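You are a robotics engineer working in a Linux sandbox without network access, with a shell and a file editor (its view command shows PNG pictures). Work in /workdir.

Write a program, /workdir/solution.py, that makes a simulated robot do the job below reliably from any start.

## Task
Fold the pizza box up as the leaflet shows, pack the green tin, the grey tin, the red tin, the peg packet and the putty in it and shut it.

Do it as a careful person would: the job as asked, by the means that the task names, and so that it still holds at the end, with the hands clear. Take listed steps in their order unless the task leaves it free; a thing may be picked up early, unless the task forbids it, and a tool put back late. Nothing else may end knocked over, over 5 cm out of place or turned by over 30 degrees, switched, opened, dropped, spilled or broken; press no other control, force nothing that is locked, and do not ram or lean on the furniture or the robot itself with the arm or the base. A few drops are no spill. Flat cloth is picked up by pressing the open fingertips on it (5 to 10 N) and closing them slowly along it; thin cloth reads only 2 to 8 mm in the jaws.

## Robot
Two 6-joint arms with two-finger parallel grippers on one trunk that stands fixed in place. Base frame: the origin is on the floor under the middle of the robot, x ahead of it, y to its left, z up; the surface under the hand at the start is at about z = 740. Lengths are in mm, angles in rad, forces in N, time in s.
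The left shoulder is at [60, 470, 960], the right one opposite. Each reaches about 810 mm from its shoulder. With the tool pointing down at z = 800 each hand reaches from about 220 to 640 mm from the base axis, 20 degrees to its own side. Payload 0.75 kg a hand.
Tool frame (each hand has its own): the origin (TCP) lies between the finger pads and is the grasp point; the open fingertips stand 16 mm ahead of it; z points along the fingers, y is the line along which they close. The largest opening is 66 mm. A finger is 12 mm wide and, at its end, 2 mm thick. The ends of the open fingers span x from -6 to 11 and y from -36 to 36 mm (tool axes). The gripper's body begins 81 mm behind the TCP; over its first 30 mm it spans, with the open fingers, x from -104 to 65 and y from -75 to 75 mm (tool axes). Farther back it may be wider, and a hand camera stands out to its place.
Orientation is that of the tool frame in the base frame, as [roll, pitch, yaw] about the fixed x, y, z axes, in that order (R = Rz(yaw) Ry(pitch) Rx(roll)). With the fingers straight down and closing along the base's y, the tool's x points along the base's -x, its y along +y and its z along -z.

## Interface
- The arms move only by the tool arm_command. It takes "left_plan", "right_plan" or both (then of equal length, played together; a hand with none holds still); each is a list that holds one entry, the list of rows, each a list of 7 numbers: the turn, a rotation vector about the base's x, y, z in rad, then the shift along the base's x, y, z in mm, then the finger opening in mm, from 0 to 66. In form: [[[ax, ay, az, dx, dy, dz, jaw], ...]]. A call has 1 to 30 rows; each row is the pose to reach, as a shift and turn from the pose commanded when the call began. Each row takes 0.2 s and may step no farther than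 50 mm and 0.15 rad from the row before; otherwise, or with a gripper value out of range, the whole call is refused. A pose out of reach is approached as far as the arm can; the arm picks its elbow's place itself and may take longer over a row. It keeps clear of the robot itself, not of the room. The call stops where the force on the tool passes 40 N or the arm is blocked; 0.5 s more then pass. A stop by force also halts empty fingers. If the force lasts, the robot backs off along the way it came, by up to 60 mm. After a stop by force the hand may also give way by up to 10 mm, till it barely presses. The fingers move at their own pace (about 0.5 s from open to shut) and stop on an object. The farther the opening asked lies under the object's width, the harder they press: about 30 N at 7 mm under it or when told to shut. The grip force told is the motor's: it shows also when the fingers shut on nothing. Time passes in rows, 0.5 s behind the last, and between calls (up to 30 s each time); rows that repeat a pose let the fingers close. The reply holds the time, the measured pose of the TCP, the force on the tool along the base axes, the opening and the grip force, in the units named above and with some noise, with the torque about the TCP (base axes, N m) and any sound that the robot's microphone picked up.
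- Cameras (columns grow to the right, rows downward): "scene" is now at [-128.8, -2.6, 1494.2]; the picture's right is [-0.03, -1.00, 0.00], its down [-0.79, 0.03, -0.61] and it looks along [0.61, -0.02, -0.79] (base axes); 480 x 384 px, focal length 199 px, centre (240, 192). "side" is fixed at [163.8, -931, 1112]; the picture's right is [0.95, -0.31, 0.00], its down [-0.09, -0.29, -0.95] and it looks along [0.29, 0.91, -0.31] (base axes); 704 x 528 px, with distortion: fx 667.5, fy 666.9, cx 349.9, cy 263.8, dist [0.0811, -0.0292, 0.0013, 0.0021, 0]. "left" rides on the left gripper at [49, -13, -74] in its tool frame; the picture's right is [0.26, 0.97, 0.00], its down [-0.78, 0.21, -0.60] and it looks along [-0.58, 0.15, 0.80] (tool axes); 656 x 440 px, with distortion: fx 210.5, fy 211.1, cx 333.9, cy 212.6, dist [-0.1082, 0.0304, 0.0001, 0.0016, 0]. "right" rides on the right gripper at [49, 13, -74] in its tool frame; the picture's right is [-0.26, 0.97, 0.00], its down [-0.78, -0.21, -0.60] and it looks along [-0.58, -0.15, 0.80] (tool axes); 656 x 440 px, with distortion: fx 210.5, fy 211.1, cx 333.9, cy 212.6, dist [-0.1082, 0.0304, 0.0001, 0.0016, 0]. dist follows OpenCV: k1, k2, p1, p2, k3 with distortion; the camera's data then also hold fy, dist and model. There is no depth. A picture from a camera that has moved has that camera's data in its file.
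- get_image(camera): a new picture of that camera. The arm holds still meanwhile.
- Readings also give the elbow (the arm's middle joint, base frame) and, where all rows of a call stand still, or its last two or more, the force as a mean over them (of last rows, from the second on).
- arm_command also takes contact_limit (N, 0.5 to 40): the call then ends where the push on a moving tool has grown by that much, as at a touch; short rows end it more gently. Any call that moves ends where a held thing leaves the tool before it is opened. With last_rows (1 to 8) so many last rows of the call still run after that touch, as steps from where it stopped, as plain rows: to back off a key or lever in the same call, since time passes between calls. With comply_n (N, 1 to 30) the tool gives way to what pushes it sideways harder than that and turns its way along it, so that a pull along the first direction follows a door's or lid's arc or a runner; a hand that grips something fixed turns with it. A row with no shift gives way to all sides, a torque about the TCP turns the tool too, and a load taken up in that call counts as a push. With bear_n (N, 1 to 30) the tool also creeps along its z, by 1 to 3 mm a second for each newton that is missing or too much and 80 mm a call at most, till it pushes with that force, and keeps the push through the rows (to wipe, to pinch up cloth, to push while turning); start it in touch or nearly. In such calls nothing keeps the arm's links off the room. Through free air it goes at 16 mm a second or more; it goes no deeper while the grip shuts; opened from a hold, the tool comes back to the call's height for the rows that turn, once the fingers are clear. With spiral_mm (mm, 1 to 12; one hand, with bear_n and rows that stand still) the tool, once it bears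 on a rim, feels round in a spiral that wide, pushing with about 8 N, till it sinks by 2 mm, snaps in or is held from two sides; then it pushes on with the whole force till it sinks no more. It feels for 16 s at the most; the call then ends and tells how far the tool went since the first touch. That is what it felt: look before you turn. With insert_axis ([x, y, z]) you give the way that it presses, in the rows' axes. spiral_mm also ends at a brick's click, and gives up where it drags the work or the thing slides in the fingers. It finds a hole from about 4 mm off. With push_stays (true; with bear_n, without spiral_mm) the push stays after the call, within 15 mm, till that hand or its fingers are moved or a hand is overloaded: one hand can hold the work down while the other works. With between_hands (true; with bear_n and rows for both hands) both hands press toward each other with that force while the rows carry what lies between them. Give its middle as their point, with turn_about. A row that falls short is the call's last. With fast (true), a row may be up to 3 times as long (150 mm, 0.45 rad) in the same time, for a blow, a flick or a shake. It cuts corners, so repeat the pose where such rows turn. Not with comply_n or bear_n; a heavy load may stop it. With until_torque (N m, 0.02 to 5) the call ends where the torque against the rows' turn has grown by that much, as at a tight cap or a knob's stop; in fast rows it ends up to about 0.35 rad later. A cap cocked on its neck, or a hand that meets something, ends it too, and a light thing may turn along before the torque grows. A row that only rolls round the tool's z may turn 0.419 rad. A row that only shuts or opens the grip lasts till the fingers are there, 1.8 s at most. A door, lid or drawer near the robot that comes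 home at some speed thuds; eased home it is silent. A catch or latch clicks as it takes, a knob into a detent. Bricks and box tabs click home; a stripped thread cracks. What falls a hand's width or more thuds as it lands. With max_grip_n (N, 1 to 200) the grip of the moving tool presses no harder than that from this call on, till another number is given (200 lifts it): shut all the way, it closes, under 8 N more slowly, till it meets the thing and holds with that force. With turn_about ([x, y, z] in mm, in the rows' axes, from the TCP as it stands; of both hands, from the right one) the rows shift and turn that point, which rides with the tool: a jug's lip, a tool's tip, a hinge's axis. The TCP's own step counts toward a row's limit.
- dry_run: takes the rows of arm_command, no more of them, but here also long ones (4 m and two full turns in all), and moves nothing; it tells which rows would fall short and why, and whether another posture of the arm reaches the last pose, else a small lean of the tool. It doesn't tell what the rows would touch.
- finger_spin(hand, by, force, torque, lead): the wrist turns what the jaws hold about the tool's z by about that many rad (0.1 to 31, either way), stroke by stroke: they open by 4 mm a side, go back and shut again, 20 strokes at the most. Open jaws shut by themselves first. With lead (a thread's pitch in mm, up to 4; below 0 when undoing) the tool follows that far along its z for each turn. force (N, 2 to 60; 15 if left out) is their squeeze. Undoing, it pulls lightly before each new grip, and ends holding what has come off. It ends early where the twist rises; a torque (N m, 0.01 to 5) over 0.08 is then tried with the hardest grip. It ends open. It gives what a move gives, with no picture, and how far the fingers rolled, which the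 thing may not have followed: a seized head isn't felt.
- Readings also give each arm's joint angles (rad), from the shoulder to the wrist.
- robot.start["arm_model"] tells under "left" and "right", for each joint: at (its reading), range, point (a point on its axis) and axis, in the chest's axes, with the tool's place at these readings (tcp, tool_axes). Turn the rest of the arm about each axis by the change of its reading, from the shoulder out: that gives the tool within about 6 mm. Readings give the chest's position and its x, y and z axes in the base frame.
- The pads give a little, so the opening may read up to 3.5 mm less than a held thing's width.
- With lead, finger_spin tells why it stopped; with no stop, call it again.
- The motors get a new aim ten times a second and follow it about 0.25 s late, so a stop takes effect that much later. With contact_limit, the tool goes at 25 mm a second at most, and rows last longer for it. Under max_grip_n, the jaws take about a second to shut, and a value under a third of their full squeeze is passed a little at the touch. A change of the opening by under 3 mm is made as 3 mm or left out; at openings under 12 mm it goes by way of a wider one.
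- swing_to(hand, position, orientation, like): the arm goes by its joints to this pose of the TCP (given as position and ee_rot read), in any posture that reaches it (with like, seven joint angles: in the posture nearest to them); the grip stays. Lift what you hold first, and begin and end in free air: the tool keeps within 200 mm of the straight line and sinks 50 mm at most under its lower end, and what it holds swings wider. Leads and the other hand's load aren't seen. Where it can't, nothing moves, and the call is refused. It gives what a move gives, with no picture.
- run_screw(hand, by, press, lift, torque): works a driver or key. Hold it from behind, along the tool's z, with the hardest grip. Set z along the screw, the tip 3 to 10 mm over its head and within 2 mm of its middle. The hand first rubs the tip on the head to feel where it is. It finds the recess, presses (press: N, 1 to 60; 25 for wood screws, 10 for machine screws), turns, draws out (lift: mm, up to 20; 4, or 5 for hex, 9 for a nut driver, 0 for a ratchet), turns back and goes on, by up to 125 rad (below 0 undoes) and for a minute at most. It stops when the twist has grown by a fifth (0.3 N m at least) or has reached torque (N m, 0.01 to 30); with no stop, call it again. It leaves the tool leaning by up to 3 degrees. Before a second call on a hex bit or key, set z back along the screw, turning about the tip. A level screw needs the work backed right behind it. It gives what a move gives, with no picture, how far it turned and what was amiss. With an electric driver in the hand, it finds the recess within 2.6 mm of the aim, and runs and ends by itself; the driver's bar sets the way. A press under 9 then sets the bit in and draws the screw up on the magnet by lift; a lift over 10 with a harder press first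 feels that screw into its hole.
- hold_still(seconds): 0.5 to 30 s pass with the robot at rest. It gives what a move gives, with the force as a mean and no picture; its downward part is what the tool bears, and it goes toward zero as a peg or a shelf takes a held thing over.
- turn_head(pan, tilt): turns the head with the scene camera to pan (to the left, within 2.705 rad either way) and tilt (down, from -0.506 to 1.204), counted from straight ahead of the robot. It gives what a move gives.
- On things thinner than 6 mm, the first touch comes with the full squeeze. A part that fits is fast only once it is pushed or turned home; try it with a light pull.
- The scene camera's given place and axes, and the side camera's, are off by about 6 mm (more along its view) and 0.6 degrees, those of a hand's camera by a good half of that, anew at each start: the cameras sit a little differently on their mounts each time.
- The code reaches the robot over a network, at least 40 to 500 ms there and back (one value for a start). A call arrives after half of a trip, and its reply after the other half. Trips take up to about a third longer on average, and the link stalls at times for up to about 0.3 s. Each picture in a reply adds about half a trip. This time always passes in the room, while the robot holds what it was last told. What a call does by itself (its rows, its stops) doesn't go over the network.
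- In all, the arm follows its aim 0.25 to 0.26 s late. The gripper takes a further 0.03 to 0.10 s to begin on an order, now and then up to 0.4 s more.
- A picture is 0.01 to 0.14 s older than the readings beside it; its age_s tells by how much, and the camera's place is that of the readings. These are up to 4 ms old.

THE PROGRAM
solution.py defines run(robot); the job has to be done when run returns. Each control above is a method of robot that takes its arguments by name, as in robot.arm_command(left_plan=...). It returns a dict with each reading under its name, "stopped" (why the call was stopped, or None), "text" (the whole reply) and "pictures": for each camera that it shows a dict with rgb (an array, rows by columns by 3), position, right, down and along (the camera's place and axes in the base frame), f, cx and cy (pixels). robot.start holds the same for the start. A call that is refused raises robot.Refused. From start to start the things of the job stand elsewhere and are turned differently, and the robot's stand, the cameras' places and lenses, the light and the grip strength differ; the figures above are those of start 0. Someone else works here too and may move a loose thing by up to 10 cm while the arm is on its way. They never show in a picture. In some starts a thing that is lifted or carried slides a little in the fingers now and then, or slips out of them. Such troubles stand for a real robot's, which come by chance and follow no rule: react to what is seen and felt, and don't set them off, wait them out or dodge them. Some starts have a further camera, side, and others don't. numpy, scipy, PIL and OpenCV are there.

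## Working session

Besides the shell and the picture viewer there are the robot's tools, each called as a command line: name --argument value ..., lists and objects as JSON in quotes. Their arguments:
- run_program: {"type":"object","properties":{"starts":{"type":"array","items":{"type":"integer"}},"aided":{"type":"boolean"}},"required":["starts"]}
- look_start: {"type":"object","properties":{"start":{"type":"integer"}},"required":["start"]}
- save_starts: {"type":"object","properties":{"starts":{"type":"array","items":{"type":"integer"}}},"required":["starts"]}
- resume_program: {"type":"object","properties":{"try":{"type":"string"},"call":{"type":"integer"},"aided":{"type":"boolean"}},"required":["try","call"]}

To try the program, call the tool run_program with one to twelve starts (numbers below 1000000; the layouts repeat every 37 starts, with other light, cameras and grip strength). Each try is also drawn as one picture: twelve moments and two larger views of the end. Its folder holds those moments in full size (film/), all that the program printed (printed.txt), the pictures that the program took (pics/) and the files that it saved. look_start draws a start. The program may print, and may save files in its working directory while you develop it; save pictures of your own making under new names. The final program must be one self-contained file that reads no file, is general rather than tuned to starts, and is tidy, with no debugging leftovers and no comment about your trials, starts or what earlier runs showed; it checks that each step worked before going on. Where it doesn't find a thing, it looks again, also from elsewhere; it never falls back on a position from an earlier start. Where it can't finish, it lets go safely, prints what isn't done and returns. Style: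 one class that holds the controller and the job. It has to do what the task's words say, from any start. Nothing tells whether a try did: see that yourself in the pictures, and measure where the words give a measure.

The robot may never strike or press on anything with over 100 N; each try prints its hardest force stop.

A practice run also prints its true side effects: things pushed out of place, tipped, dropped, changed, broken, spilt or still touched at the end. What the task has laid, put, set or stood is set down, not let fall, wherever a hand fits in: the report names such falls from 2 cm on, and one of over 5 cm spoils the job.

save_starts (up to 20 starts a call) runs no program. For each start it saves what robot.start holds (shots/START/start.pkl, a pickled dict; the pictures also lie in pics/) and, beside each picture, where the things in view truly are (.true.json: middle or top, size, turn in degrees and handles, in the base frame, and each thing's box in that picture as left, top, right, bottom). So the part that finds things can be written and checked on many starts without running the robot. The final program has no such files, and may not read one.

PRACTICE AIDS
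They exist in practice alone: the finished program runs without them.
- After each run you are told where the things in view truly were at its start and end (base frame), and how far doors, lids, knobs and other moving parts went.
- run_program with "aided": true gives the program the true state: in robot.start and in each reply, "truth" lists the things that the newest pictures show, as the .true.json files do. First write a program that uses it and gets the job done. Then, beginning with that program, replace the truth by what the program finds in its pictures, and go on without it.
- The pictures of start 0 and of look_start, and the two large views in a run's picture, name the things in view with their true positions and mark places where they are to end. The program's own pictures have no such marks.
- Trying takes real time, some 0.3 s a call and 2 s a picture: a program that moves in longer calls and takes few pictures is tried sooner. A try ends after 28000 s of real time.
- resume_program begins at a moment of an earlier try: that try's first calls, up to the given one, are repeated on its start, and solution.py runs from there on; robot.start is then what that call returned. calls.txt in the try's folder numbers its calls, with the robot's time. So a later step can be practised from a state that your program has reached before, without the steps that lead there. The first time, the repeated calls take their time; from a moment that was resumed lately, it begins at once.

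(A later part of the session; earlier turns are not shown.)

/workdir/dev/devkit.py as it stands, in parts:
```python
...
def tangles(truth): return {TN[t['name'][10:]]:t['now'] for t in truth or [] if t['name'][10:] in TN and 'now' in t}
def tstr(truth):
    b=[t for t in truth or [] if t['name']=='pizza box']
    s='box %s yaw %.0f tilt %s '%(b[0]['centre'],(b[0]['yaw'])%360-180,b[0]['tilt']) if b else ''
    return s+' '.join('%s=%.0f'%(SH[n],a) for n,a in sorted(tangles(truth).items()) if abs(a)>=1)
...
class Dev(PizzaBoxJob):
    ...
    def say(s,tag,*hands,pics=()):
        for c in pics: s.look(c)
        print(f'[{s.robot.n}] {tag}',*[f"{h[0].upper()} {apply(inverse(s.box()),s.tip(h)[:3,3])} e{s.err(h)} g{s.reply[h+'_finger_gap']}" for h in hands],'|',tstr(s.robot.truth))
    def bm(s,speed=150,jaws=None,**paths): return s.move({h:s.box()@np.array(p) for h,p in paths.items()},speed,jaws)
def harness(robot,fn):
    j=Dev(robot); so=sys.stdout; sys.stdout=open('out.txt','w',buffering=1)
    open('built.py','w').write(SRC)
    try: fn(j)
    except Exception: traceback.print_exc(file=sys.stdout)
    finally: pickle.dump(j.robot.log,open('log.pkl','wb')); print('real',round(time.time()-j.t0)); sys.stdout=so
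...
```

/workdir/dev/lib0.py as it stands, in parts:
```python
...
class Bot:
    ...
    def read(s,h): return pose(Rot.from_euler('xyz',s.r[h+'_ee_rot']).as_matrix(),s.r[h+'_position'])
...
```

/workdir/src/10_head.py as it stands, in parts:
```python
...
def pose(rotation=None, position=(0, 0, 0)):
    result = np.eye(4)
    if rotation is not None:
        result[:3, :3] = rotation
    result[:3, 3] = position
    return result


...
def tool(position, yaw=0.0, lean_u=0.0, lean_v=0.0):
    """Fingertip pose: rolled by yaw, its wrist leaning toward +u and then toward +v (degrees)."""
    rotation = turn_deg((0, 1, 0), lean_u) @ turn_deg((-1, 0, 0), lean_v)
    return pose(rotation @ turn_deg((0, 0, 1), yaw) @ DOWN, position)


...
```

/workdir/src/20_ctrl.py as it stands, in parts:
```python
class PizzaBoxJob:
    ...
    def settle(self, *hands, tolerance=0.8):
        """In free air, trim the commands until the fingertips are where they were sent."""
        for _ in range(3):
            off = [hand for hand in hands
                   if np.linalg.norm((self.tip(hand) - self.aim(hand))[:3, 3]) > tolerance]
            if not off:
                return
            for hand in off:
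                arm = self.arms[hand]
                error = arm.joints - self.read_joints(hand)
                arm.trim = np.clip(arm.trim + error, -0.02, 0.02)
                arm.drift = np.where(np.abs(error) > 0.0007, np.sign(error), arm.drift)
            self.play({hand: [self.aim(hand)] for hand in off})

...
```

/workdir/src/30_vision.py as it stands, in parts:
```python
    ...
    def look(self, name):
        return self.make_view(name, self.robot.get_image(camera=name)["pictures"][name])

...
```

resume_program --try "005_start2" --call 21 --aided true

```text
start 2: the program ran to its end; ended at 117 s after 34 calls; force stops 0; side effects: pz box is still touched; picture: runs/006_start2/film.png
truly, at the start (base frame, mm): pizza box middle [361.0, -26.0, 741.0], turned -178.0 degrees; green tin middle [562.0, 15.0, 752.0], turned 104.0 degrees; pizza box inside top [361.0, -28.0, 743.0], turned -178.0 degrees; grey tin middle [579.0, 99.0, 752.0], turned 154.0 degrees; red tin middle [635.0, 72.0, 752.0], turned 96.0 degrees; peg packet middle [601.0, -87.0, 749.0], turned 168.0 degrees; putty middle [592.0, -183.0, 750.0], turned 64.0 degrees; pizza box inner wall middle [354.0, 156.0, 741.0], turned to -0.0 degrees (shut 90.0, open 0.0); pizza box wall top middle [355.0, 127.0, 741.0], turned to -0.0 degrees (shut 90.0, open 0.0); pizza box front wall middle [356.0, 97.0, 741.0], turned to -0.0 degrees (shut 90.0, open 0.0); pizza box right front ear middle [238.0, 92.0, 741.0], turned to -0.0 degrees (shut 90.0, open 0.0); pizza box back wall middle [366.0, -149.0, 741.0], turned to -0.0 degrees (shut 90.0, open 0.0); pizza box right back ear middle [248.0, -153.0, 741.0], turned to 0.0 degrees (shut 90.0, open 0.0); pizza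 box left front ear middle [474.0, 101.0, 741.0], turned to -0.0 degrees (shut 90.0, open 0.0); pizza box right side middle [243.0, -31.0, 741.0], turned to 0.0 degrees (shut 90.0, open 0.0); pizza box lid middle [371.0, -267.0, 741.0], turned to 0.0 degrees (shut 90.0, open 0.0)
truly, at the end (base frame, mm): pizza box middle [364.0, -21.0, 741.0], turned -177.0 degrees; green tin middle [562.0, 15.0, 752.0], turned 104.0 degrees; pizza box inside top [364.0, -23.0, 743.0], turned -177.0 degrees; grey tin middle [579.0, 99.0, 752.0], turned 154.0 degrees; red tin middle [635.0, 72.0, 752.0], turned 96.0 degrees; peg packet middle [601.0, -87.0, 749.0], turned 168.0 degrees; putty middle [592.0, -183.0, 750.0], turned 64.0 degrees; pizza box back wall middle [370.0, -144.0, 741.0], turned to 0.0 degrees (shut 90.0, open 0.0); pizza box left front ear middle [476.0, 107.0, 742.0], turned to -0.0 degrees (shut 90.0, open 0.0); pizza box left side middle [482.0, -15.0, 742.0], turned to 0.1 degrees (shut 90.0, open 0.0); pizza box left back ear middle [488.0, -138.0, 742.0], turned to 0.0 degrees (shut 90.0, open 0.0); pizza box right back ear middle [252.0, -149.0, 742.0], turned to 0.0 degrees (shut 90.0, open 0.0); pizza box front wall middle [359.0, 102.0, 741.0], turned to -0.0 degrees (shut 90.0, open 0.0); pizza box right side middle [246.0, -26.0, 742.0], turned to 0.0 degrees (shut 90.0, open 0.0); pizza box wall top middle [357.0, 132.0, 741.0], turned to -0.0 degrees (shut 90.0, open 0.0); pizza box inner wall middle [356.0, 162.0, 741.0], turned to 0.0 degrees (shut 90.0, open 0.0)
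truly, parts that move: pizza box inner wall turns from 90 (shut) to 0 (open) degrees: -0 at the start, -0 to -0 on the way, 0 at the end; pizza box wall top turns from 90 (shut) to 0 (open) degrees: -0 at the start, -0 to -0 on the way, -0 at the end; pizza box front wall turns from 90 (shut) to 0 (open) degrees: -0 at the start, -0 to -0 on the way, -0 at the end; pizza box right front ear turns from 90 (shut) to 0 (open) degrees: -0 at the start, -0 to -0 on the way, -0 at the end; pizza box back wall turns from 90 (shut) to 0 (open) degrees: -0 at the start, -0 to -0 on the way, 0 at the end; pizza box right back ear turns from 90 (shut) to 0 (open) degrees: 0 at the start, 0 to 0 on the way, 0 at the end; pizza box left front ear turns from 90 (shut) to 0 (open) degrees: -0 at the start, -0 to -0 on the way, -0 at the end; pizza box right side turns from 90 (shut) to 0 (open) degrees: 0 at the start, 0 to 0 on the way, 0 at the end
```

```bash
cd /workdir; ./o; python3 dev/sheet.py - side,left
```

```text
== /workdir/runs/006_start2
[23] above L [118.1  70.6  14.5] e[-0.8  0.2  0.4] g66.0 R [ -0.3 -64.8  13.1] e[-0.3  0.4  1.9] g0.0 | box [361.0, -26.0, 741.0] yaw 2 tilt 0 
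[26] settled L [115.7  71.2  11.6] e[-3.2  0.9 -2.5] g66.0 R [  0.6 -64.5  11.1] e[ 0.6  0.7 -0.1] g0.0 | box [361.0, -26.0, 741.0] yaw 2 tilt 0 
[28] down L [118.   69.6   8.5] e[-0.9 -0.7  1.9] g66.0 R [  1.4 -63.8   5.4] e[1.4 1.4 4.1] g0.0 | box [363.0, -24.0, 741.0] yaw 2 tilt 0 
[-8.4, 5.5, 3.6] [-4.8, -6.9, 10.1]
[30] in L [112.8  71.4   8.4] e[3.4 1.1 1.6] g66.0 R [  1.7 -63.3   5.2] e[1.7 1.9 3.9] g0.0 | box [363.0, -24.0, 741.0] yaw 2 tilt 0 
[10.3, -5.9, -3.2] [-4.5, -5.8, 9.4]
[31] up10 L [108.1  69.9  16. ] e[-0.5 -0.4  0.2] g66.0 | box [363.0, -23.0, 741.0] yaw 3 tilt 0 
[6.4, -5.6, -4.2] [-5.1, -5.3, 8.6]
[32] up25 L [105.8  70.4  29.7] e[1.1 0.1 1.3] g66.0 | box [363.0, -23.0, 741.0] yaw 3 tilt 0 
[8.2, -5.4, -4.0] [-4.4, -5.3, 9.7]
[33] up45 L [94.8 69.7 42.4] e[ 0.2 -0.6 -0.4] g66.0 | box [363.0, -23.0, 741.0] yaw 3 tilt 0 
[9.2, -5.1, -2.7] [-3.4, -4.0, 8.6]
[34]  | box [363.0, -23.0, 741.0] yaw 3 tilt 0 
[36] rel L [118.1  69.5  41.2] e[-1.4 -0.8 -0.9] g66.0 | box [363.0, -23.0, 741.0] yaw 3 tilt 0 
[37] under L [103.6  71.   10.3] e[-0.2  0.7  0.1] g66.0 | box [363.0, -23.0, 741.0] yaw 3 tilt 0 
[39] push45 L [83.9 69.3 32.1] e[-0.5 -1.  -0.4] g66.0 | box [363.0, -22.0, 741.0] yaw 3 tilt 0 
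[40] rel L [117.   70.8  17.7] e[-1.   0.5  0.2] g66.0 | box [363.0, -22.0, 741.0] yaw 3 tilt 0 
[41] 5s | box [364.0, -22.0, 741.0] yaw 3 tilt 0 
[43] push75 L [69.  71.6 41.7] e[ 0.8  1.3 -0.2] g66.0 | box [364.0, -22.0, 741.0] yaw 3 tilt 0 
[44] rel L [118.2  71.3  16.6] e[ 0.2  1.  -0.9] g66.0 | box [364.0, -22.0, 741.0] yaw 3 tilt 0 
[45] 5s | box [364.0, -22.0, 741.0] yaw 3 tilt 0 
[47] push105 L [51.1 68.1 42.7] e[ 1.5 -2.2  0.8] g66.0 | box [364.0, -21.0, 741.0] yaw 3 tilt 0 
[48] rel L [117.4  69.5  16.4] e[-0.6 -0.8 -1.1] g66.0 | box [364.0, -21.0, 741.0] yaw 3 tilt 0 
[49] 5s | box [364.0, -21.0, 741.0] yaw 3 tilt 0 
[51] push135 L [33.5 69.6 32.3] e[ 0.1 -0.7 -0.2] g66.0 | box [364.0, -21.0, 741.0] yaw 3 tilt 0 
[52] rel L [117.5  71.1  17.3] e[-0.4  0.8 -0.2] g66.0 | box [364.0, -21.0, 741.0] yaw 3 tilt 0 
[53] 5s | box [364.0, -21.0, 741.0] yaw 3 tilt 0 
[55] 20s | box [364.0, -21.0, 741.0] yaw 3 tilt 0 
real 110
```

View /workdir/tmp/a.png

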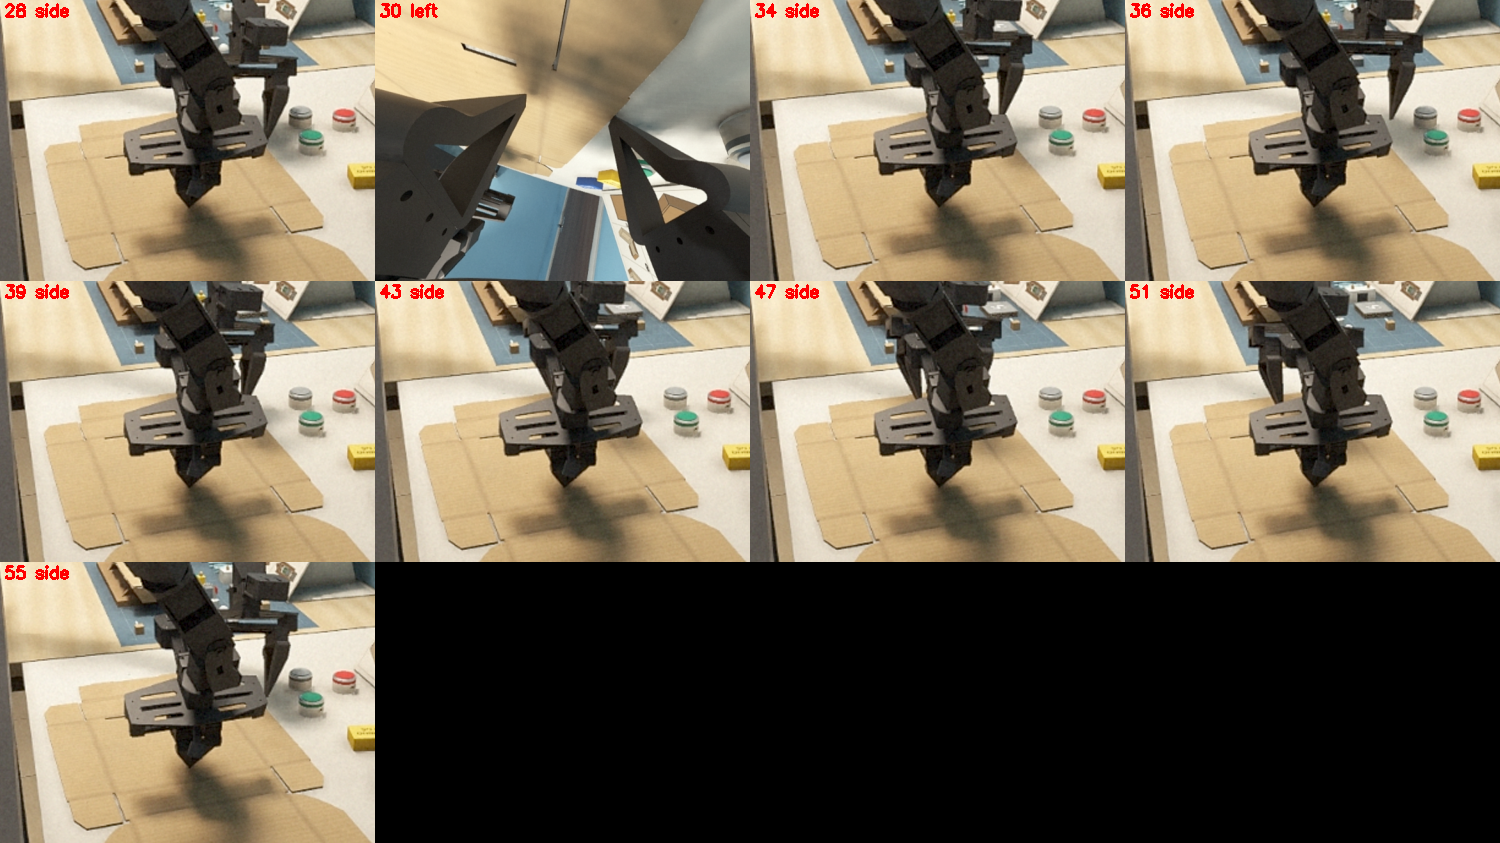

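```bash
cd /workdir; python3 - <<'E'
s=open('src/20_ctrl.py').read()
s=s.replace('''                arm.trim = np.clip(arm.trim + error, -0.02, 0.02)
''','''                arm.trim = np.clip(arm.trim + 0.8 * error * (error * arm.drift > 0), -0.02, 0.02)
''')
open('src/20_ctrl.py','w').write(s)
s=open('dev/devkit.py').read()
s=s.replace(''' g{s.reply[h+'_finger_gap']}"''',''' g{s.reply[h+'_finger_gap']:.0f} f{np.round(s.reply[h+'_wrist_force']).astype(int)}"''')
s=s.replace("s='box %s yaw %.0f tilt %s '%(b[0]['centre'],(b[0]['yaw'])%360-180,b[0]['tilt'])","s='box %.0f %.0f %.0f y%.0f t%s '%(*b[0]['centre'],(b[0]['yaw'])%360-180,b[0]['tilt'])")
s+='''
def finger(T,x,y): return T@pose(None,(-x,-y,0))
def cs(a): return np.cos(np.radians(a))
def sn(a): return np.sin(np.radians(a))
'''
open('dev/devkit.py','w').write(s)
E
cat > solution.py <<'E'
import sys; sys.path.insert(0,'/workdir/dev')
from devkit import *
def exp(j):
    H=lambda w:finger(tool((0,-70,w),90,0,-25),5.3,0)
    j.bm(jaws=dict(right=0),right=H(60)); j.bm(60,right=H(9)); j.bm(30,right=H(-1)); j.look('side'); j.say('hold','right')
    c0=np.array([361,-26.])-j.place[:2]
    def upd():
        j.place[:2]=np.array([t for t in j.robot.truth if t['name']=='pizza box'][0]['centre'][:2])-c0
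    def trial(tag,F,R,press=5):
        upd(); print(tag)
        j.bm(left=F(R+8,0,60)); j.bm(60,left=[F(R+8,0,6),F(R+8,0,-3.5)]); j.say('down','left')
        j.bm(20,left=F(R-press,0,-3)); j.say('in','left')
        for a0,a1 in((0,10),(10,25),(25,45)):
            j.bm(25,left=[F(R-press,a) for a in range(a0+5,a1+1,5)]); j.say('up%d'%a1,'left')
        j.bm(40,left=F(R+15,35)); j.say('rel'); j.bm(left=F(R+15,0,70))
    for lam in(8,30,48):
        trial('inner %d'%lam,lambda r,a,dw=0:finger(tool((0,INNER_V+r*cs(a),r*sn(a)+dw),0,0,lam),0,33.3),50)
        if max(tangles(j.robot.truth).values())>5: break
    trial('side',lambda r,a,dw=0:finger(tool((SIDE_U+r*cs(a),75,r*sn(a)+dw),-90,8,20),5.3,33.3),53)
    j.look('side')
def run(robot): harness(robot,exp)
E
```

```text
(no output)
```

resume_program --try "005_start2" --call 21 --aided true

```text
start 2: the program ran to its end; ended at 89 s after 37 calls; force stops 2, the hardest at 44 N; side effects: none; picture: runs/007_start2/film.png
truly, at the start (base frame, mm): pizza box middle [361.0, -26.0, 741.0], turned -178.0 degrees; green tin middle [562.0, 15.0, 752.0], turned 104.0 degrees; pizza box inside top [361.0, -28.0, 743.0], turned -178.0 degrees; grey tin middle [579.0, 99.0, 752.0], turned 154.0 degrees; red tin middle [635.0, 72.0, 752.0], turned 96.0 degrees; peg packet middle [601.0, -87.0, 749.0], turned 168.0 degrees; putty middle [592.0, -183.0, 750.0], turned 64.0 degrees; pizza box inner wall middle [354.0, 156.0, 741.0], turned to -0.0 degrees (shut 90.0, open 0.0); pizza box wall top middle [355.0, 127.0, 741.0], turned to -0.0 degrees (shut 90.0, open 0.0); pizza box front wall middle [356.0, 97.0, 741.0], turned to -0.0 degrees (shut 90.0, open 0.0); pizza box right front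 ear middle [238.0, 92.0, 741.0], turned to -0.0 degrees (shut 90.0, open 0.0); pizza box back wall middle [366.0, -149.0, 741.0], turned to -0.0 degrees (shut 90.0, open 0.0); pizza box right back ear middle [248.0, -153.0, 741.0], turned to 0.0 degrees (shut 90.0, open 0.0); pizza box left front ear middle [474.0, 101.0, 741.0], turned to -0.0 degrees (shut 90.0, open 0.0); pizza box right side middle [243.0, -31.0, 741.0], turned to 0.0 degrees (shut 90.0, open 0.0); pizza box lid middle [371.0, -267.0, 741.0], turned to 0.0 degrees (shut 90.0, open 0.0)
truly, at the end (base frame, mm): pizza box middle [360.0, -26.0, 742.0], turned -177.0 degrees; green tin middle [562.0, 15.0, 752.0], turned 104.0 degrees; pizza box inside top [360.0, -28.0, 743.0], turned -177.0 degrees; grey tin middle [579.0, 99.0, 752.0], turned 154.0 degrees; red tin middle [635.0, 72.0, 752.0], turned 96.0 degrees; peg packet middle [601.0, -87.0, 749.0], turned 168.0 degrees; putty middle [592.0, -183.0, 750.0], turned 64.0 degrees; pizza box back wall middle [367.0, -149.0, 742.0], turned to -0.0 degrees (shut 90.0, open 0.0); pizza box left front ear middle [471.0, 103.0, 742.0], turned to 0.0 degrees (shut 90.0, open 0.0); pizza box left side middle [478.0, -19.0, 742.0], turned to -0.0 degrees (shut 90.0, open 0.0); pizza box left back ear middle [485.0, -142.0, 742.0], turned to 0.0 degrees (shut 90.0, open 0.0); pizza box right back ear middle [249.0, -155.0, 742.0], turned to 0.0 degrees (shut 90.0, open 0.0); pizza box right side middle [242.0, -33.0, 742.0], turned to 0.0 degrees (shut 90.0, open 0.0); pizza box front wall middle [353.0, 97.0, 742.0], turned to 0.7 degrees (shut 90.0, open 0.0); pizza box wall top middle [352.0, 127.0, 742.0], turned to 0.0 degrees (shut 90.0, open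 0.0); pizza box lid middle [374.0, -267.0, 741.0], turned to 0.0 degrees (shut 90.0, open 0.0)
truly, parts that move: pizza box inner wall turns from 90 (shut) to 0 (open) degrees: -0 at the start, -0 to -0 on the way, -0 at the end; pizza box wall top turns from 90 (shut) to 0 (open) degrees: -0 at the start, -0 to -0 on the way, 0 at the end; pizza box front wall turns from 90 (shut) to 0 (open) degrees: -0 at the start, -0 to 0.8 on the way, 0.7 at the end; pizza box right front ear turns from 90 (shut) to 0 (open) degrees: -0 at the start, -0 to -0 on the way, -0 at the end; pizza box back wall turns from 90 (shut) to 0 (open) degrees: -0 at the start, -0 to -0 on the way, -0 at the end; pizza box right back ear turns from 90 (shut) to 0 (open) degrees: 0 at the start, 0 to 0 on the way, 0 at the end; pizza box left front ear turns from 90 (shut) to 0 (open) degrees: -0 at the start, -0 to -0 on the way, 0 at the end; pizza box right side turns from 90 (shut) to 0 (open) degrees: 0 at the start, 0 to 0 on the way, 0 at the end
```

```bash
cd /workdir; ./o
```

```text
== /workdir/runs/007_start2
[25] hold R [ -0.7 -61.7   5.4] e[-0.7  3.5  4.2] g0 f[-6 -6 10] | box 363 -24 741 y2 t0 
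inner 8
[27] down L [ -0.5 182.3   4.9] e[-0.5  0.9  3.8] g66 f[-3  2 15] | box 363 -24 741 y2 t0 
[28] in L [  0.3 181.9   3.9] e[ 0.3 13.6  2.3] g66 f[-13  18  21] | box 363 -23 741 y2 t0 
[29] up10 L [  0.1 167.5  13. ] e[ 0.1 -0.1  0.5] g66 f[ 1  1 -4] | box 364 -23 741 y2 t0 
[30] up25 L [  0.4 164.2  23.9] e[0.4 0.1 0.3] g66 f[ 0  2 -2] | box 364 -23 741 y2 t0 
[31] up45 L [  0.8 154.   38.1] e[ 0.8 -1.2  1.7] g66 f[ 0  1 -3] | box 364 -23 741 y2 t0 
[32] rel | box 364 -23 741 y2 t0 
inner 30
[35] down L [  1.7 186.3  17.5] e[1.7 0.8 4.4] g66 f[-8  8 16] | box 364 -23 741 y2 t0 
  !! call 36 stopped: stopped in row 4 (left hand): the force on the tool passed its limit at 40 N (the readings are from after the stop); the commanded pose is now the measured one
[36] in L [  2.7 186.   17.4] e[0. 0. 0.] g66 f[-1  2  4] | box 364 -22 741 y2 t0 
[37] up10 L [ -0.6 172.3  24.7] e[-0.6  0.5  0.2] g66 f[-2 -1 -4] | box 364 -22 741 y2 t0 
[38] up25 L [ -1.1 170.2  35.8] e[-1.1  1.9  0.1] g66 f[-1  1 -6] | box 364 -22 741 y2 t0 
[39] up45 L [ -1.  160.7  46.8] e[-1.   1.4 -1.7] g66 f[ 0  1 -5] | box 365 -22 741 y2 t0 
[40] rel | box 365 -22 741 y2 t0 
inner 48
[43] down L [  0.  195.3  25.6] e[0.  3.3 4.4] g65 f[-10  11  21] | box 365 -22 741 y2 t0 
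  !! call 44 stopped: stopped in row 4 (left hand): the force on the tool passed its limit at 44 N (the readings are from after the stop); the commanded pose is now the measured one
[44] in L [  0.6 194.9  25.9] e[0. 0. 0.] g66 f[-1  0  4] | box 365 -22 741 y2 t0 
[45] up10 L [ -1.1 183.   28. ] e[-1.1  4.7 -4.5] g66 f[ 1  2 -4] | box 364 -24 741 y3 t0 
[46] up25 L [  0.2 176.9  41.3] e[ 0.2  2.1 -2.4] g66 f[ 0  1 -4] | box 364 -25 742 y3 t0 
[47] up45 L [ -1.  166.1  53.7] e[-1.   0.3 -2.8] g66 f[-1  0 -4] | box 364 -25 742 y3 t0 
[48] rel | box 364 -25 742 y3 t0 
side
[51] down L [118.3  70.    6.5] e[-1.5  0.   3.6] g65 f[-10  10  10] | box 364 -25 742 y3 t0 
[52] in L [112.3  71.8   6. ] e[5.5 1.8 2.6] g66 f[10 -6 -2] | box 364 -25 742 y3 t0 
[53] up10 L [104.8  70.1  13.8] e[-1.2  0.1 -1. ] g66 f[ 8 -6 -4] | box 360 -26 742 y3 t0 
[54] up25 L [101.9  71.2  25.9] e[-0.3  1.2 -0.8] g66 f[ 9 -6 -4] | box 360 -26 742 y3 t0 
[55] up45 L [91.3 70.7 39. ] e[-1.4  0.7 -1.4] g66 f[ 9 -8 -3] | box 360 -26 742 y3 t0 
[56] rel | box 360 -26 742 y3 t0 
real 64
```

```bash
cd /workdir && ls && cat src/10_head.py && cat src/20_ctrl.py
```

```text
dev
geo.py
lay.py
o
pics
runs
shots
show.py
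solution.py
src
start0
tmp
"""Fold a pizza box from its flat blank, pack five things into it and shut it."""

from types import SimpleNamespace

import cv2
import numpy as np
from scipy.ndimage import map_coordinates
from scipy.spatial.transform import Rotation

# ---------------------------------------------------------------- the robot
HANDS = {"left": 1, "right": -1}
JOINTS = [0, 1, 3, 4, 5, 6]
TABLE_Z = 740.0
STAND_X, STAND_Z = 179.0, 833.0
TIP = np.array([3.0, 0.0, 16.0])
TIP_CORNERS = np.array([[5.3, -33.3, -0.3], [5.3, 33.3, -0.3]])
OPEN = 66.0
DOWN = np.diag([-1.0, 1.0, -1.0])
ROW_TIME = 0.2

# Joint lag in rad: sag per unit of gravity load, and friction without and with that load.
LINK_WEIGHTS = np.array([0.8, 0.35, 1.0])
SAG = np.array([0.0, 24.8, 26.3, 74.0, 49.0, 0.0]) / 1000
FRICTION = np.array([4.9, 1.2, 6.0, 2.2, 2.0, 5.0]) / 1000
LOAD_FRICTION = np.array([0.0, 14.5, 3.7, 9.0, 9.0, 0.0]) / 1000

# Spread of what is calibrated: joint zeros, shift and tilt of an arm's foot, camera mount.
ARM_SPREAD = np.array([.015, .012, .012, .045, .045, .045, 8, 8, 5, .003, .003,
                       2.5, 2.5, 3, .004, .004, .004])
CAMERA_SPREAD = np.array([5, 5, 8, .008, .008, .008])

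# ---------------------------------------------------------------- the box
# Box frame: origin on the table under the middle of the floor, u across the blank away from
# the robot, v toward the front wall, w up.
CARD = 2.8
SIDE_U, WALL_V, EAR_V, WALL_H = 91.5, 96.6, 93.2, 53.0
TOP_V, INNER_V, INNER_END_V = 149.6, 156.3, 206.3
WING_U, WING_END_U, FLAP_V, FLAP_END_V = 86.9, 131.5, 332.6, 378.0


def mirrored(half):
    return half + [(-u, v) for u, v in reversed(half)]


def make_panels():
    """Each panel's parent, a point and the direction of its crease, and its flat outline."""
    table = {
        "floor": (None, (0, 0), (1, 0), mirrored([(SIDE_U, WALL_V), (SIDE_U, -WALL_V)])),
        "front": ("floor", (0, WALL_V), (1, 0), mirrored([(92.5, TOP_V), (92.5, WALL_V)])),
        "top": ("front", (0, TOP_V), (1, 0), mirrored([(88.7, INNER_V), (88.7, TOP_V)])),
        "inner": ("top", (0, INNER_V), (1, 0), mirrored(
            [(33, INNER_END_V), (34, 209.2), (67, 209.2), (68, INNER_END_V), (86, INNER_END_V),
             (88.5, INNER_V)])),
        "back": ("floor", (0, -WALL_V), (-1, 0), mirrored([(90, -WALL_V), (90, -TOP_V)])),
        "lid": ("back", (0, -TOP_V), (-1, 0), mirrored([(WING_U, -TOP_V), (WING_U, -FLAP_V)])),
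        "flap": ("lid", (0, -FLAP_V), (-1, 0), mirrored([(82.3, -FLAP_V), (70.2, -FLAP_END_V)])),
    }
    for name, s in (("far", 1), ("near", -1)):
        side = [(SIDE_U, EAR_V), (144.4, EAR_V), (144.4, -EAR_V), (SIDE_U, -EAR_V)]
        front_ear = [(94, EAR_V), (94, 152), (132.4, 152), (142.3, 133.5), (142.3, EAR_V)]
        back_ear = [(142.3, -EAR_V), (142.3, -134), (132.6, -153.4), (94, -153.4), (94, -EAR_V)]
        wing = [(WING_U, -157.7), (98.4, -160.9), (107.7, -168.2), (116.8, -179.5),
                (124.1, -191.5), (WING_END_U, -207.7), (WING_END_U, -309.8), (WING_U, -327.6)]
        for part, parent, point, axis, outline in (
                ("side", "floor", (SIDE_U, 0), (0, -s), side),
                ("front ear", name + " side", (118, EAR_V), (1, 0), front_ear),
                ("back ear", name + " side", (118, -EAR_V), (-1, 0), back_ear),
                ("wing", "lid", (WING_U, -241), (0, -s), wing)):
            table[f"{name} {part}"] = (parent, (s * point[0], point[1]), axis,
                                       [(s * u, v) for u, v in outline[::s]])
    return {name: SimpleNamespace(parent=parent, point=np.array([*point, CARD / 2]),
                                  axis=np.array([*axis, 0.0]), outline=np.array(outline, float))
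            for name, (parent, point, axis, outline) in table.items()}


PANELS = make_panels()


# ---------------------------------------------------------------- geometry
def unit(vector):
    vector = np.asarray(vector, float)
    return vector / (np.linalg.norm(vector, axis=-1, keepdims=True) + 1e-12)


def turn(vector):
    return cv2.Rodrigues(np.asarray(vector, float))[0]


def turn_vector(rotation):
    return Rotation.from_matrix(rotation).as_rotvec()


def turn_deg(axis, degrees):
    return turn(unit(axis) * np.radians(degrees))


def pose(rotation=None, position=(0, 0, 0)):
    result = np.eye(4)
    if rotation is not None:
        result[:3, :3] = rotation
    result[:3, 3] = position
    return result


def inverse(frame):
    return pose(frame[:3, :3].T, -frame[:3, :3].T @ frame[:3, 3])


def apply(frame, points):
    return np.asarray(points, float) @ frame[:3, :3].T + frame[:3, 3]


def about(rotation, point):
    return pose(rotation, point - rotation @ point)


def shifted(frame, shift):
    return pose(frame[:3, :3], frame[:3, 3] + shift)


def tool(position, yaw=0.0, lean_u=0.0, lean_v=0.0):
    """Fingertip pose: rolled by yaw, its wrist leaning toward +u and then toward +v (degrees)."""
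    rotation = turn_deg((0, 1, 0), lean_u) @ turn_deg((-1, 0, 0), lean_v)
    return pose(rotation @ turn_deg((0, 0, 1), yaw) @ DOWN, position)


def on_table(place):
    return pose(turn((0, 0, place[2])), (place[0], place[1], TABLE_Z))


def panel_frames(angles):
    """For each panel the map from flat-blank coordinates to the box frame."""
    frames = {None: np.eye(4)}
    for name, panel in PANELS.items():
        fold = about(turn_deg(panel.axis, angles.get(name, 0.0)), panel.point)
        frames[name] = frames[panel.parent] @ fold
    del frames[None]
    return frames


def within(outline, points):
    """Which of the 2D points lie inside the polygon."""
    x, y = points[..., 0, None], points[..., 1, None]
    a, b = outline, np.roll(outline, -1, axis=0)
    cross = a[:, 0] + (y - a[:, 1]) * (b[:, 0] - a[:, 0]) / (b[:, 1] - a[:, 1] + 1e-9)
    return (((a[:, 1] > y) != (b[:, 1] > y)) & (x < cross)).sum(-1) % 2 == 1


def on_blank(points):
    return np.any([within(panel.outline, points) for panel in PANELS.values()], axis=0)


def rim(outline, step=3.0):
    """Points along a clockwise outline, with their outward normals."""
    points, normals = [], []
    for a, b in zip(outline, np.roll(outline, -1, axis=0)):
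        length, along = np.linalg.norm(b - a), unit(b - a)
        for t in np.linspace(2, length - 2, int(length / step)) if length > 6 else ():
            points.append([*(a + along * t), CARD / 2])
            normals.append([-along[1], along[0], 0])
    return np.array(points), np.array(normals)


def blank_rim():
    parts = [rim(panel.outline) for panel in PANELS.values()]
    points, normals = (np.vstack(part) for part in zip(*parts))
    free = ~on_blank(points + 5 * normals) & ~on_blank(points + normals)
    return points[free], normals[free]


BLANK_RIM = blank_rim()


# ---------------------------------------------------------------- pictures
def camera_mount(hand):
    """The hand camera's nominal pose in the fingertip frame."""
    s = HANDS[hand]
    along = unit([-0.577, 0.1528 * s, 0.802])
    right = unit([0.256 * s, 0.9667, 0.0])
    return pose(np.c_[right, np.cross(along, right), along], [48.7, -12.87 * s, -74.9] - TIP)


def project(view, camera, points):
    """Pixels of the points, and whether they lie in the picture."""
    local = (points - camera[:3, 3]) @ camera[:3, :3]
    ahead = local[..., 2] > 0.36 * np.linalg.norm(local, axis=-1)
    depth = np.where(ahead, local[..., 2], 1e6)
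    x, y = local[..., 0] / depth, local[..., 1] / depth
    k1, k2, p1, p2, k3 = view.dist
    r2 = x * x + y * y
    gain = 1 + r2 * (k1 + r2 * (k2 + r2 * k3))
    column = (x * gain + 2 * p1 * x * y + p2 * (r2 + 2 * x * x)) * view.lens[0, 0] + view.lens[0, 2]
    row = (y * gain + p1 * (r2 + 2 * y * y) + 2 * p2 * x * y) * view.lens[1, 1] + view.lens[1, 2]
    height, width = view.light.shape
    seen = ahead & (column > 3) & (column < width - 4) & (row > 3) & (row < height - 4)
    return np.stack([column, row], axis=-1), seen


def sight_lines(view, camera, pixels):
    pixels = np.asarray(pixels, float).reshape(-1, 1, 2)
    flat = cv2.undistortPointsIter(pixels, view.lens, view.dist, None, None, (3, 40, 1e-5))
    return np.c_[flat.reshape(-1, 2), np.ones(len(flat))] @ camera[:3, :3].T


def sample(image, pixels):
    return map_coordinates(image, [pixels[..., 1], pixels[..., 0]], order=1, mode="nearest")


def image_normals(view, camera, points, normals, tangents):
    """Pixels of points on an edge, the edge's outward normals there, and which are in view."""
    pixels, seen = project(view, camera, points)
    along = project(view, camera, points + tangents)[0] - pixels
    across = unit(np.stack([along[:, 1], -along[:, 0]], axis=1))
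    outward = project(view, camera, points + normals)[0] - pixels
    return pixels, across * np.sign((outward * across).sum(1))[:, None], seen


def strongest_step(strength, offsets, reach):
    """For each row of edge strengths, the sub-pixel offset of its best peak and the peak."""
    rows = np.arange(len(strength))
    best = 3 + np.argmax(strength[:, 3:-3] * np.exp(-0.5 * (offsets[3:-3] / reach) ** 2), axis=1)
    near = best[:, None] + np.arange(-3, 4)
    peak = strength[rows, best]
    weight = np.maximum(strength[rows[:, None], near] - 0.4 * peak[:, None], 0) + 1e-9
    return (weight * offsets[near]).sum(1) / weight.sum(1), peak


class PizzaBoxJob:
    """The controller of both arms, their perception, and the job itself."""

    def __init__(self, robot):
        self.robot = robot
        self.reply = robot.start
        self.arms = {hand: self.make_arm(hand) for hand in HANDS}
        self.errors = {name: np.zeros(len(ARM_SPREAD if name in HANDS else CAMERA_SPREAD))
                       for name in robot.start["pictures"]}
        self.place = np.zeros(3)
        self.angles = {name: 0.0 for name in PANELS}
        self.sounds = []
        for hand in HANDS:
            self.resync(hand)

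    # ------------------------------------------------------------ kinematics
    def make_arm(self, hand):
        model = self.reply["arm_model"][hand]
        points = np.array(model["point"])[JOINTS] + np.round(self.reply["chest position"])
        upper = points[2] - points[1]
        forward = np.cross(model["axis"][1], (0, 0, 1))
        return SimpleNamespace(
            shoulder=points[1], upper=np.linalg.norm(upper),
            kink=np.arctan2(upper @ forward, upper[2]) - model["at"][1],
            fore=np.linalg.norm(points[4] - points[2]),
            hand=TIP + (0, 0, np.linalg.norm(np.subtract(model["tcp"], model["point"][5]))),
            limits=np.array(model["range"])[JOINTS], sense=-HANDS[hand], jaw=OPEN,
            joints=None, command=None, drift=np.zeros(6), trim=np.zeros(6))

    def chain(self, hand, joints):
        """Fingertip pose, joint places and joint axes of the nominal arm."""
        arm, q = self.arms[hand], joints
        waist = turn((0, 0, arm.sense * q[0]))
        fore = waist @ turn((0, q[1] + q[2] - np.pi / 2, 0)) @ turn((arm.sense * q[3], 0, 0))
        end = fore @ turn((0, q[4], 0)) @ turn((arm.sense * q[5], 0, 0)) @ turn((0, np.pi / 2, 0))
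        lift = q[1] + arm.kink
        elbow = arm.shoulder + waist @ (np.sin(lift), 0, np.cos(lift)) * arm.upper
        wrist = elbow + fore[:, 0] * arm.fore
        places = np.array([arm.shoulder, arm.shoulder, elbow, wrist, wrist, wrist])
        axes = np.array([arm.sense * waist[:, 2], waist[:, 1], waist[:, 1],
                         arm.sense * fore[:, 0], fore[:, 1], arm.sense * end[:, 2]])
        return pose(end, wrist + end @ arm.hand), places, axes

    def nominal_joints(self, hand, target):
        """Joint angles of the nominal arm for a fingertip pose, elbow up and wrist down."""
        arm = self.arms[hand]
        x, y, z = target[:3, 3] - target[:3, :3] @ arm.hand - arm.shoulder
        span = min(np.linalg.norm([x, y, z]), arm.upper + arm.fore - 0.01)
        a, b = arm.upper, arm.fore
        lift = np.arctan2(np.hypot(x, y), z) - np.arccos((a * a + span ** 2 - b * b) / (2 * a * span))
        bend = np.pi - np.arccos((a * a + b * b - span ** 2) / (2 * a * b))
        heading = np.arctan2(y, x)
        fore = turn((0, 0, heading)) @ turn((0, lift + bend - np.pi / 2, 0))
        rest = fore.T @ target[:3, :3] @ turn((0, -np.pi / 2, 0))
        return np.array([arm.sense * heading, lift - arm.kink, bend + arm.kink,
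                         arm.sense * np.arctan2(rest[1, 0], -rest[2, 0]),
                         np.arccos(np.clip(rest[0, 0], -1, 1)),
                         arm.sense * np.arctan2(rest[0, 1], rest[0, 2])])

    def foot_error(self, hand):
        error = self.errors[hand]
        return shifted(about(turn((*error[9:11], 0)), self.arms[hand].shoulder), error[6:9])

    def tip_at(self, hand, joints):
        """Where the fingertips truly are at these joint readings."""
        return self.foot_error(hand) @ self.chain(hand, joints + self.errors[hand][:6])[0]

    def joints_for(self, hand, target):
        nominal = self.nominal_joints(hand, inverse(self.foot_error(hand)) @ target)
        return nominal - self.errors[hand][:6]

    def slack(self, hand, target):
        """How far (rad) the pose keeps the joints from their limits and singular postures."""
        joints, limits = self.joints_for(hand, target), self.arms[hand].limits
        return min(*(joints - limits[:, 0] - 0.08), *(limits[:, 1] - 0.08 - joints),
                   joints[2] - 0.62, joints[4] - 0.25)

    def read_joints(self, hand):
        rotation = Rotation.from_euler("xyz", self.reply[hand + "_ee_rot"]).as_matrix()
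        return self.nominal_joints(
            hand, pose(rotation, self.reply[hand + "_position"] + rotation @ TIP))

    def tip(self, hand):
        """Where the fingertips have got to."""
        return self.tip_at(hand, self.read_joints(hand))

    def aim(self, hand):
        """Where the fingertips were last sent."""
        return self.tip_at(hand, self.arms[hand].joints)

    def command_for(self, hand, joints, drift):
        """The TCP command that lands the soft arm on these joints when they move as in drift."""
        frame, places, axes = self.chain(hand, joints)
        masses = np.array([places[2], places[4], places[4] + 100 * frame[:3, 2]])
        levers = np.cross(masses[None] - places[:, None], (0, 0, -0.001))
        moments = np.einsum("jmk,jk->jm", levers, axes)
        moments[3:, 0] = 0
        load = moments @ LINK_WEIGHTS
        sent = joints - SAG * load + drift * (FRICTION + LOAD_FRICTION * np.abs(load))
        return self.chain(hand, sent + self.arms[hand].trim)[0] @ pose(None, -TIP)

    # ------------------------------------------------------------ motion
    def resync(self, hand):
        """Take the command from the readings, where it isn't known."""
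        arm = self.arms[hand]
        arm.joints, arm.drift, arm.trim = self.read_joints(hand), np.zeros(6), np.zeros(6)
        arm.command = self.command_for(hand, arm.joints, arm.drift)

    def swing(self, hand, target):
        """Go to a pose in free air by an absolute command, so that the command is known."""
        arm = self.arms[hand]
        joints = self.joints_for(hand, target)
        drift = np.clip((joints - arm.joints) / 0.02, -1, 1)
        command = self.command_for(hand, joints, drift)
        self.reply = self.robot.swing_to(
            hand=hand, position=command[:3, 3].tolist(),
            orientation=Rotation.from_matrix(command[:3, :3]).as_euler("xyz").tolist(),
            like=np.insert(joints, 2, 0.0).tolist())
        arm.joints, arm.drift, arm.command = joints, drift, command

    def between(self, hand, start, end):
        """A function for the poses from start to end; the wrist rolls the way that it can."""
        normal = np.cross(start[:3, 2], end[:3, 2])
        lean = unit(normal) * np.arctan2(np.linalg.norm(normal), start[:3, 2] @ end[:3, 2])
        roll = turn_vector((turn(lean) @ start[:3, :3]).T @ end[:3, :3])[2]
        wrist = self.joints_for(hand, end)[5] - self.joints_for(hand, start)[5]
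        roll += 2 * np.pi * round((self.arms[hand].sense * wrist - roll) / (2 * np.pi))
        shift = end[:3, 3] - start[:3, 3]

        def at(t):
            return pose(turn(lean * t) @ start[:3, :3] @ turn((0, 0, roll * t)),
                        start[:3, 3] + shift * t)
        return at, np.linalg.norm(shift), np.hypot(np.linalg.norm(lean), roll)

    def move(self, paths, speed=150.0, jaws=None, **options):
        """Lead the fingertips through poses (base frame); two hands keep step pose by pose."""
        for hand, jaw in (jaws or {}).items():
            self.arms[hand].jaw = float(jaw)
        paths = {hand: [self.aim(hand)] + list(np.reshape(path, (-1, 4, 4)))
                 for hand, path in paths.items()}
        rows = {hand: [] for hand in paths}
        for k in range(1, max(map(len, paths.values()))):
            legs = {hand: self.between(hand, path[min(k - 1, len(path) - 1)],
                                       path[min(k, len(path) - 1)]) for hand, path in paths.items()}
            spin = min(0.12, speed / 500)
            count = int(np.ceil(max(max(length / (speed * ROW_TIME), angle / spin, 0.01)
                                    for _, length, angle in legs.values()) - 0.001))
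            for hand, (at, _, _) in legs.items():
                rows[hand] += [at(i / count) for i in range(1, count + 1)]
        return self.play(rows, **options)

    def play(self, rows, **options):
        """Send the poses row by row; tell whether they all ran."""
        total = max(map(len, rows.values()))
        for first in range(0, total, 30):
            plans = {}
            for hand, poses in rows.items():
                arm, plan = self.arms[hand], []
                origin = arm.command
                for target in poses[first:first + 30]:
                    if self.slack(hand, target) < -0.2:
                        raise RuntimeError(f"a pose is out of the {hand} arm's reach")
                    joints = self.joints_for(hand, target)
                    arm.drift = np.clip(arm.drift + (joints - arm.joints) / 0.0005, -1, 1)
                    arm.trim = arm.trim * np.exp(-np.abs(joints - arm.joints).max() / 0.1)
                    arm.joints, arm.command = joints, self.command_for(hand, joints, arm.drift)
                    plan.append([*turn_vector(arm.command[:3, :3] @ origin[:3, :3].T).tolist(),
                                 *(arm.command[:3, 3] - origin[:3, 3]).tolist(), arm.jaw])
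                plans[hand + "_plan"] = [plan]
            self.reply = self.robot.arm_command(**plans, **options)
            if self.reply["stopped"]:
                for hand in rows:
                    self.resync(hand)
                return False
        return True

    def settle(self, *hands, tolerance=0.8):
        """In free air, trim the commands until the fingertips are where they were sent."""
        for _ in range(3):
            off = [hand for hand in hands
                   if np.linalg.norm((self.tip(hand) - self.aim(hand))[:3, 3]) > tolerance]
            if not off:
                return
            for hand in off:
                arm = self.arms[hand]
                error = arm.joints - self.read_joints(hand)
                arm.trim = np.clip(arm.trim + 0.8 * error * (error * arm.drift > 0), -0.02, 0.02)
                arm.drift = np.where(np.abs(error) > 0.0007, np.sign(error), arm.drift)
            self.play({hand: [self.aim(hand)] for hand in off})

    def grip(self, hand, jaw, **options):
        """Set the finger opening with the arm at rest; return the opening reached."""
        self.arms[hand].jaw = float(jaw)
        self.play({hand: [self.aim(hand)] * 2}, **options)
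        return self.reply[hand + "_finger_gap"]

    def reachable(self, hand, target, margin=0.1):
        """The pose, leant toward the shoulder by as much as the arm needs to reach it."""
        axis = np.cross((0, 0, 1), self.arms[hand].shoulder - target[:3, 3])
        for degrees in range(0, 60, 3):
            leant = pose(turn_deg(axis, degrees) @ target[:3, :3], target[:3, 3])
            if self.joints_for(hand, leant)[2] > 0.62 + margin:
                break
        return leant
```

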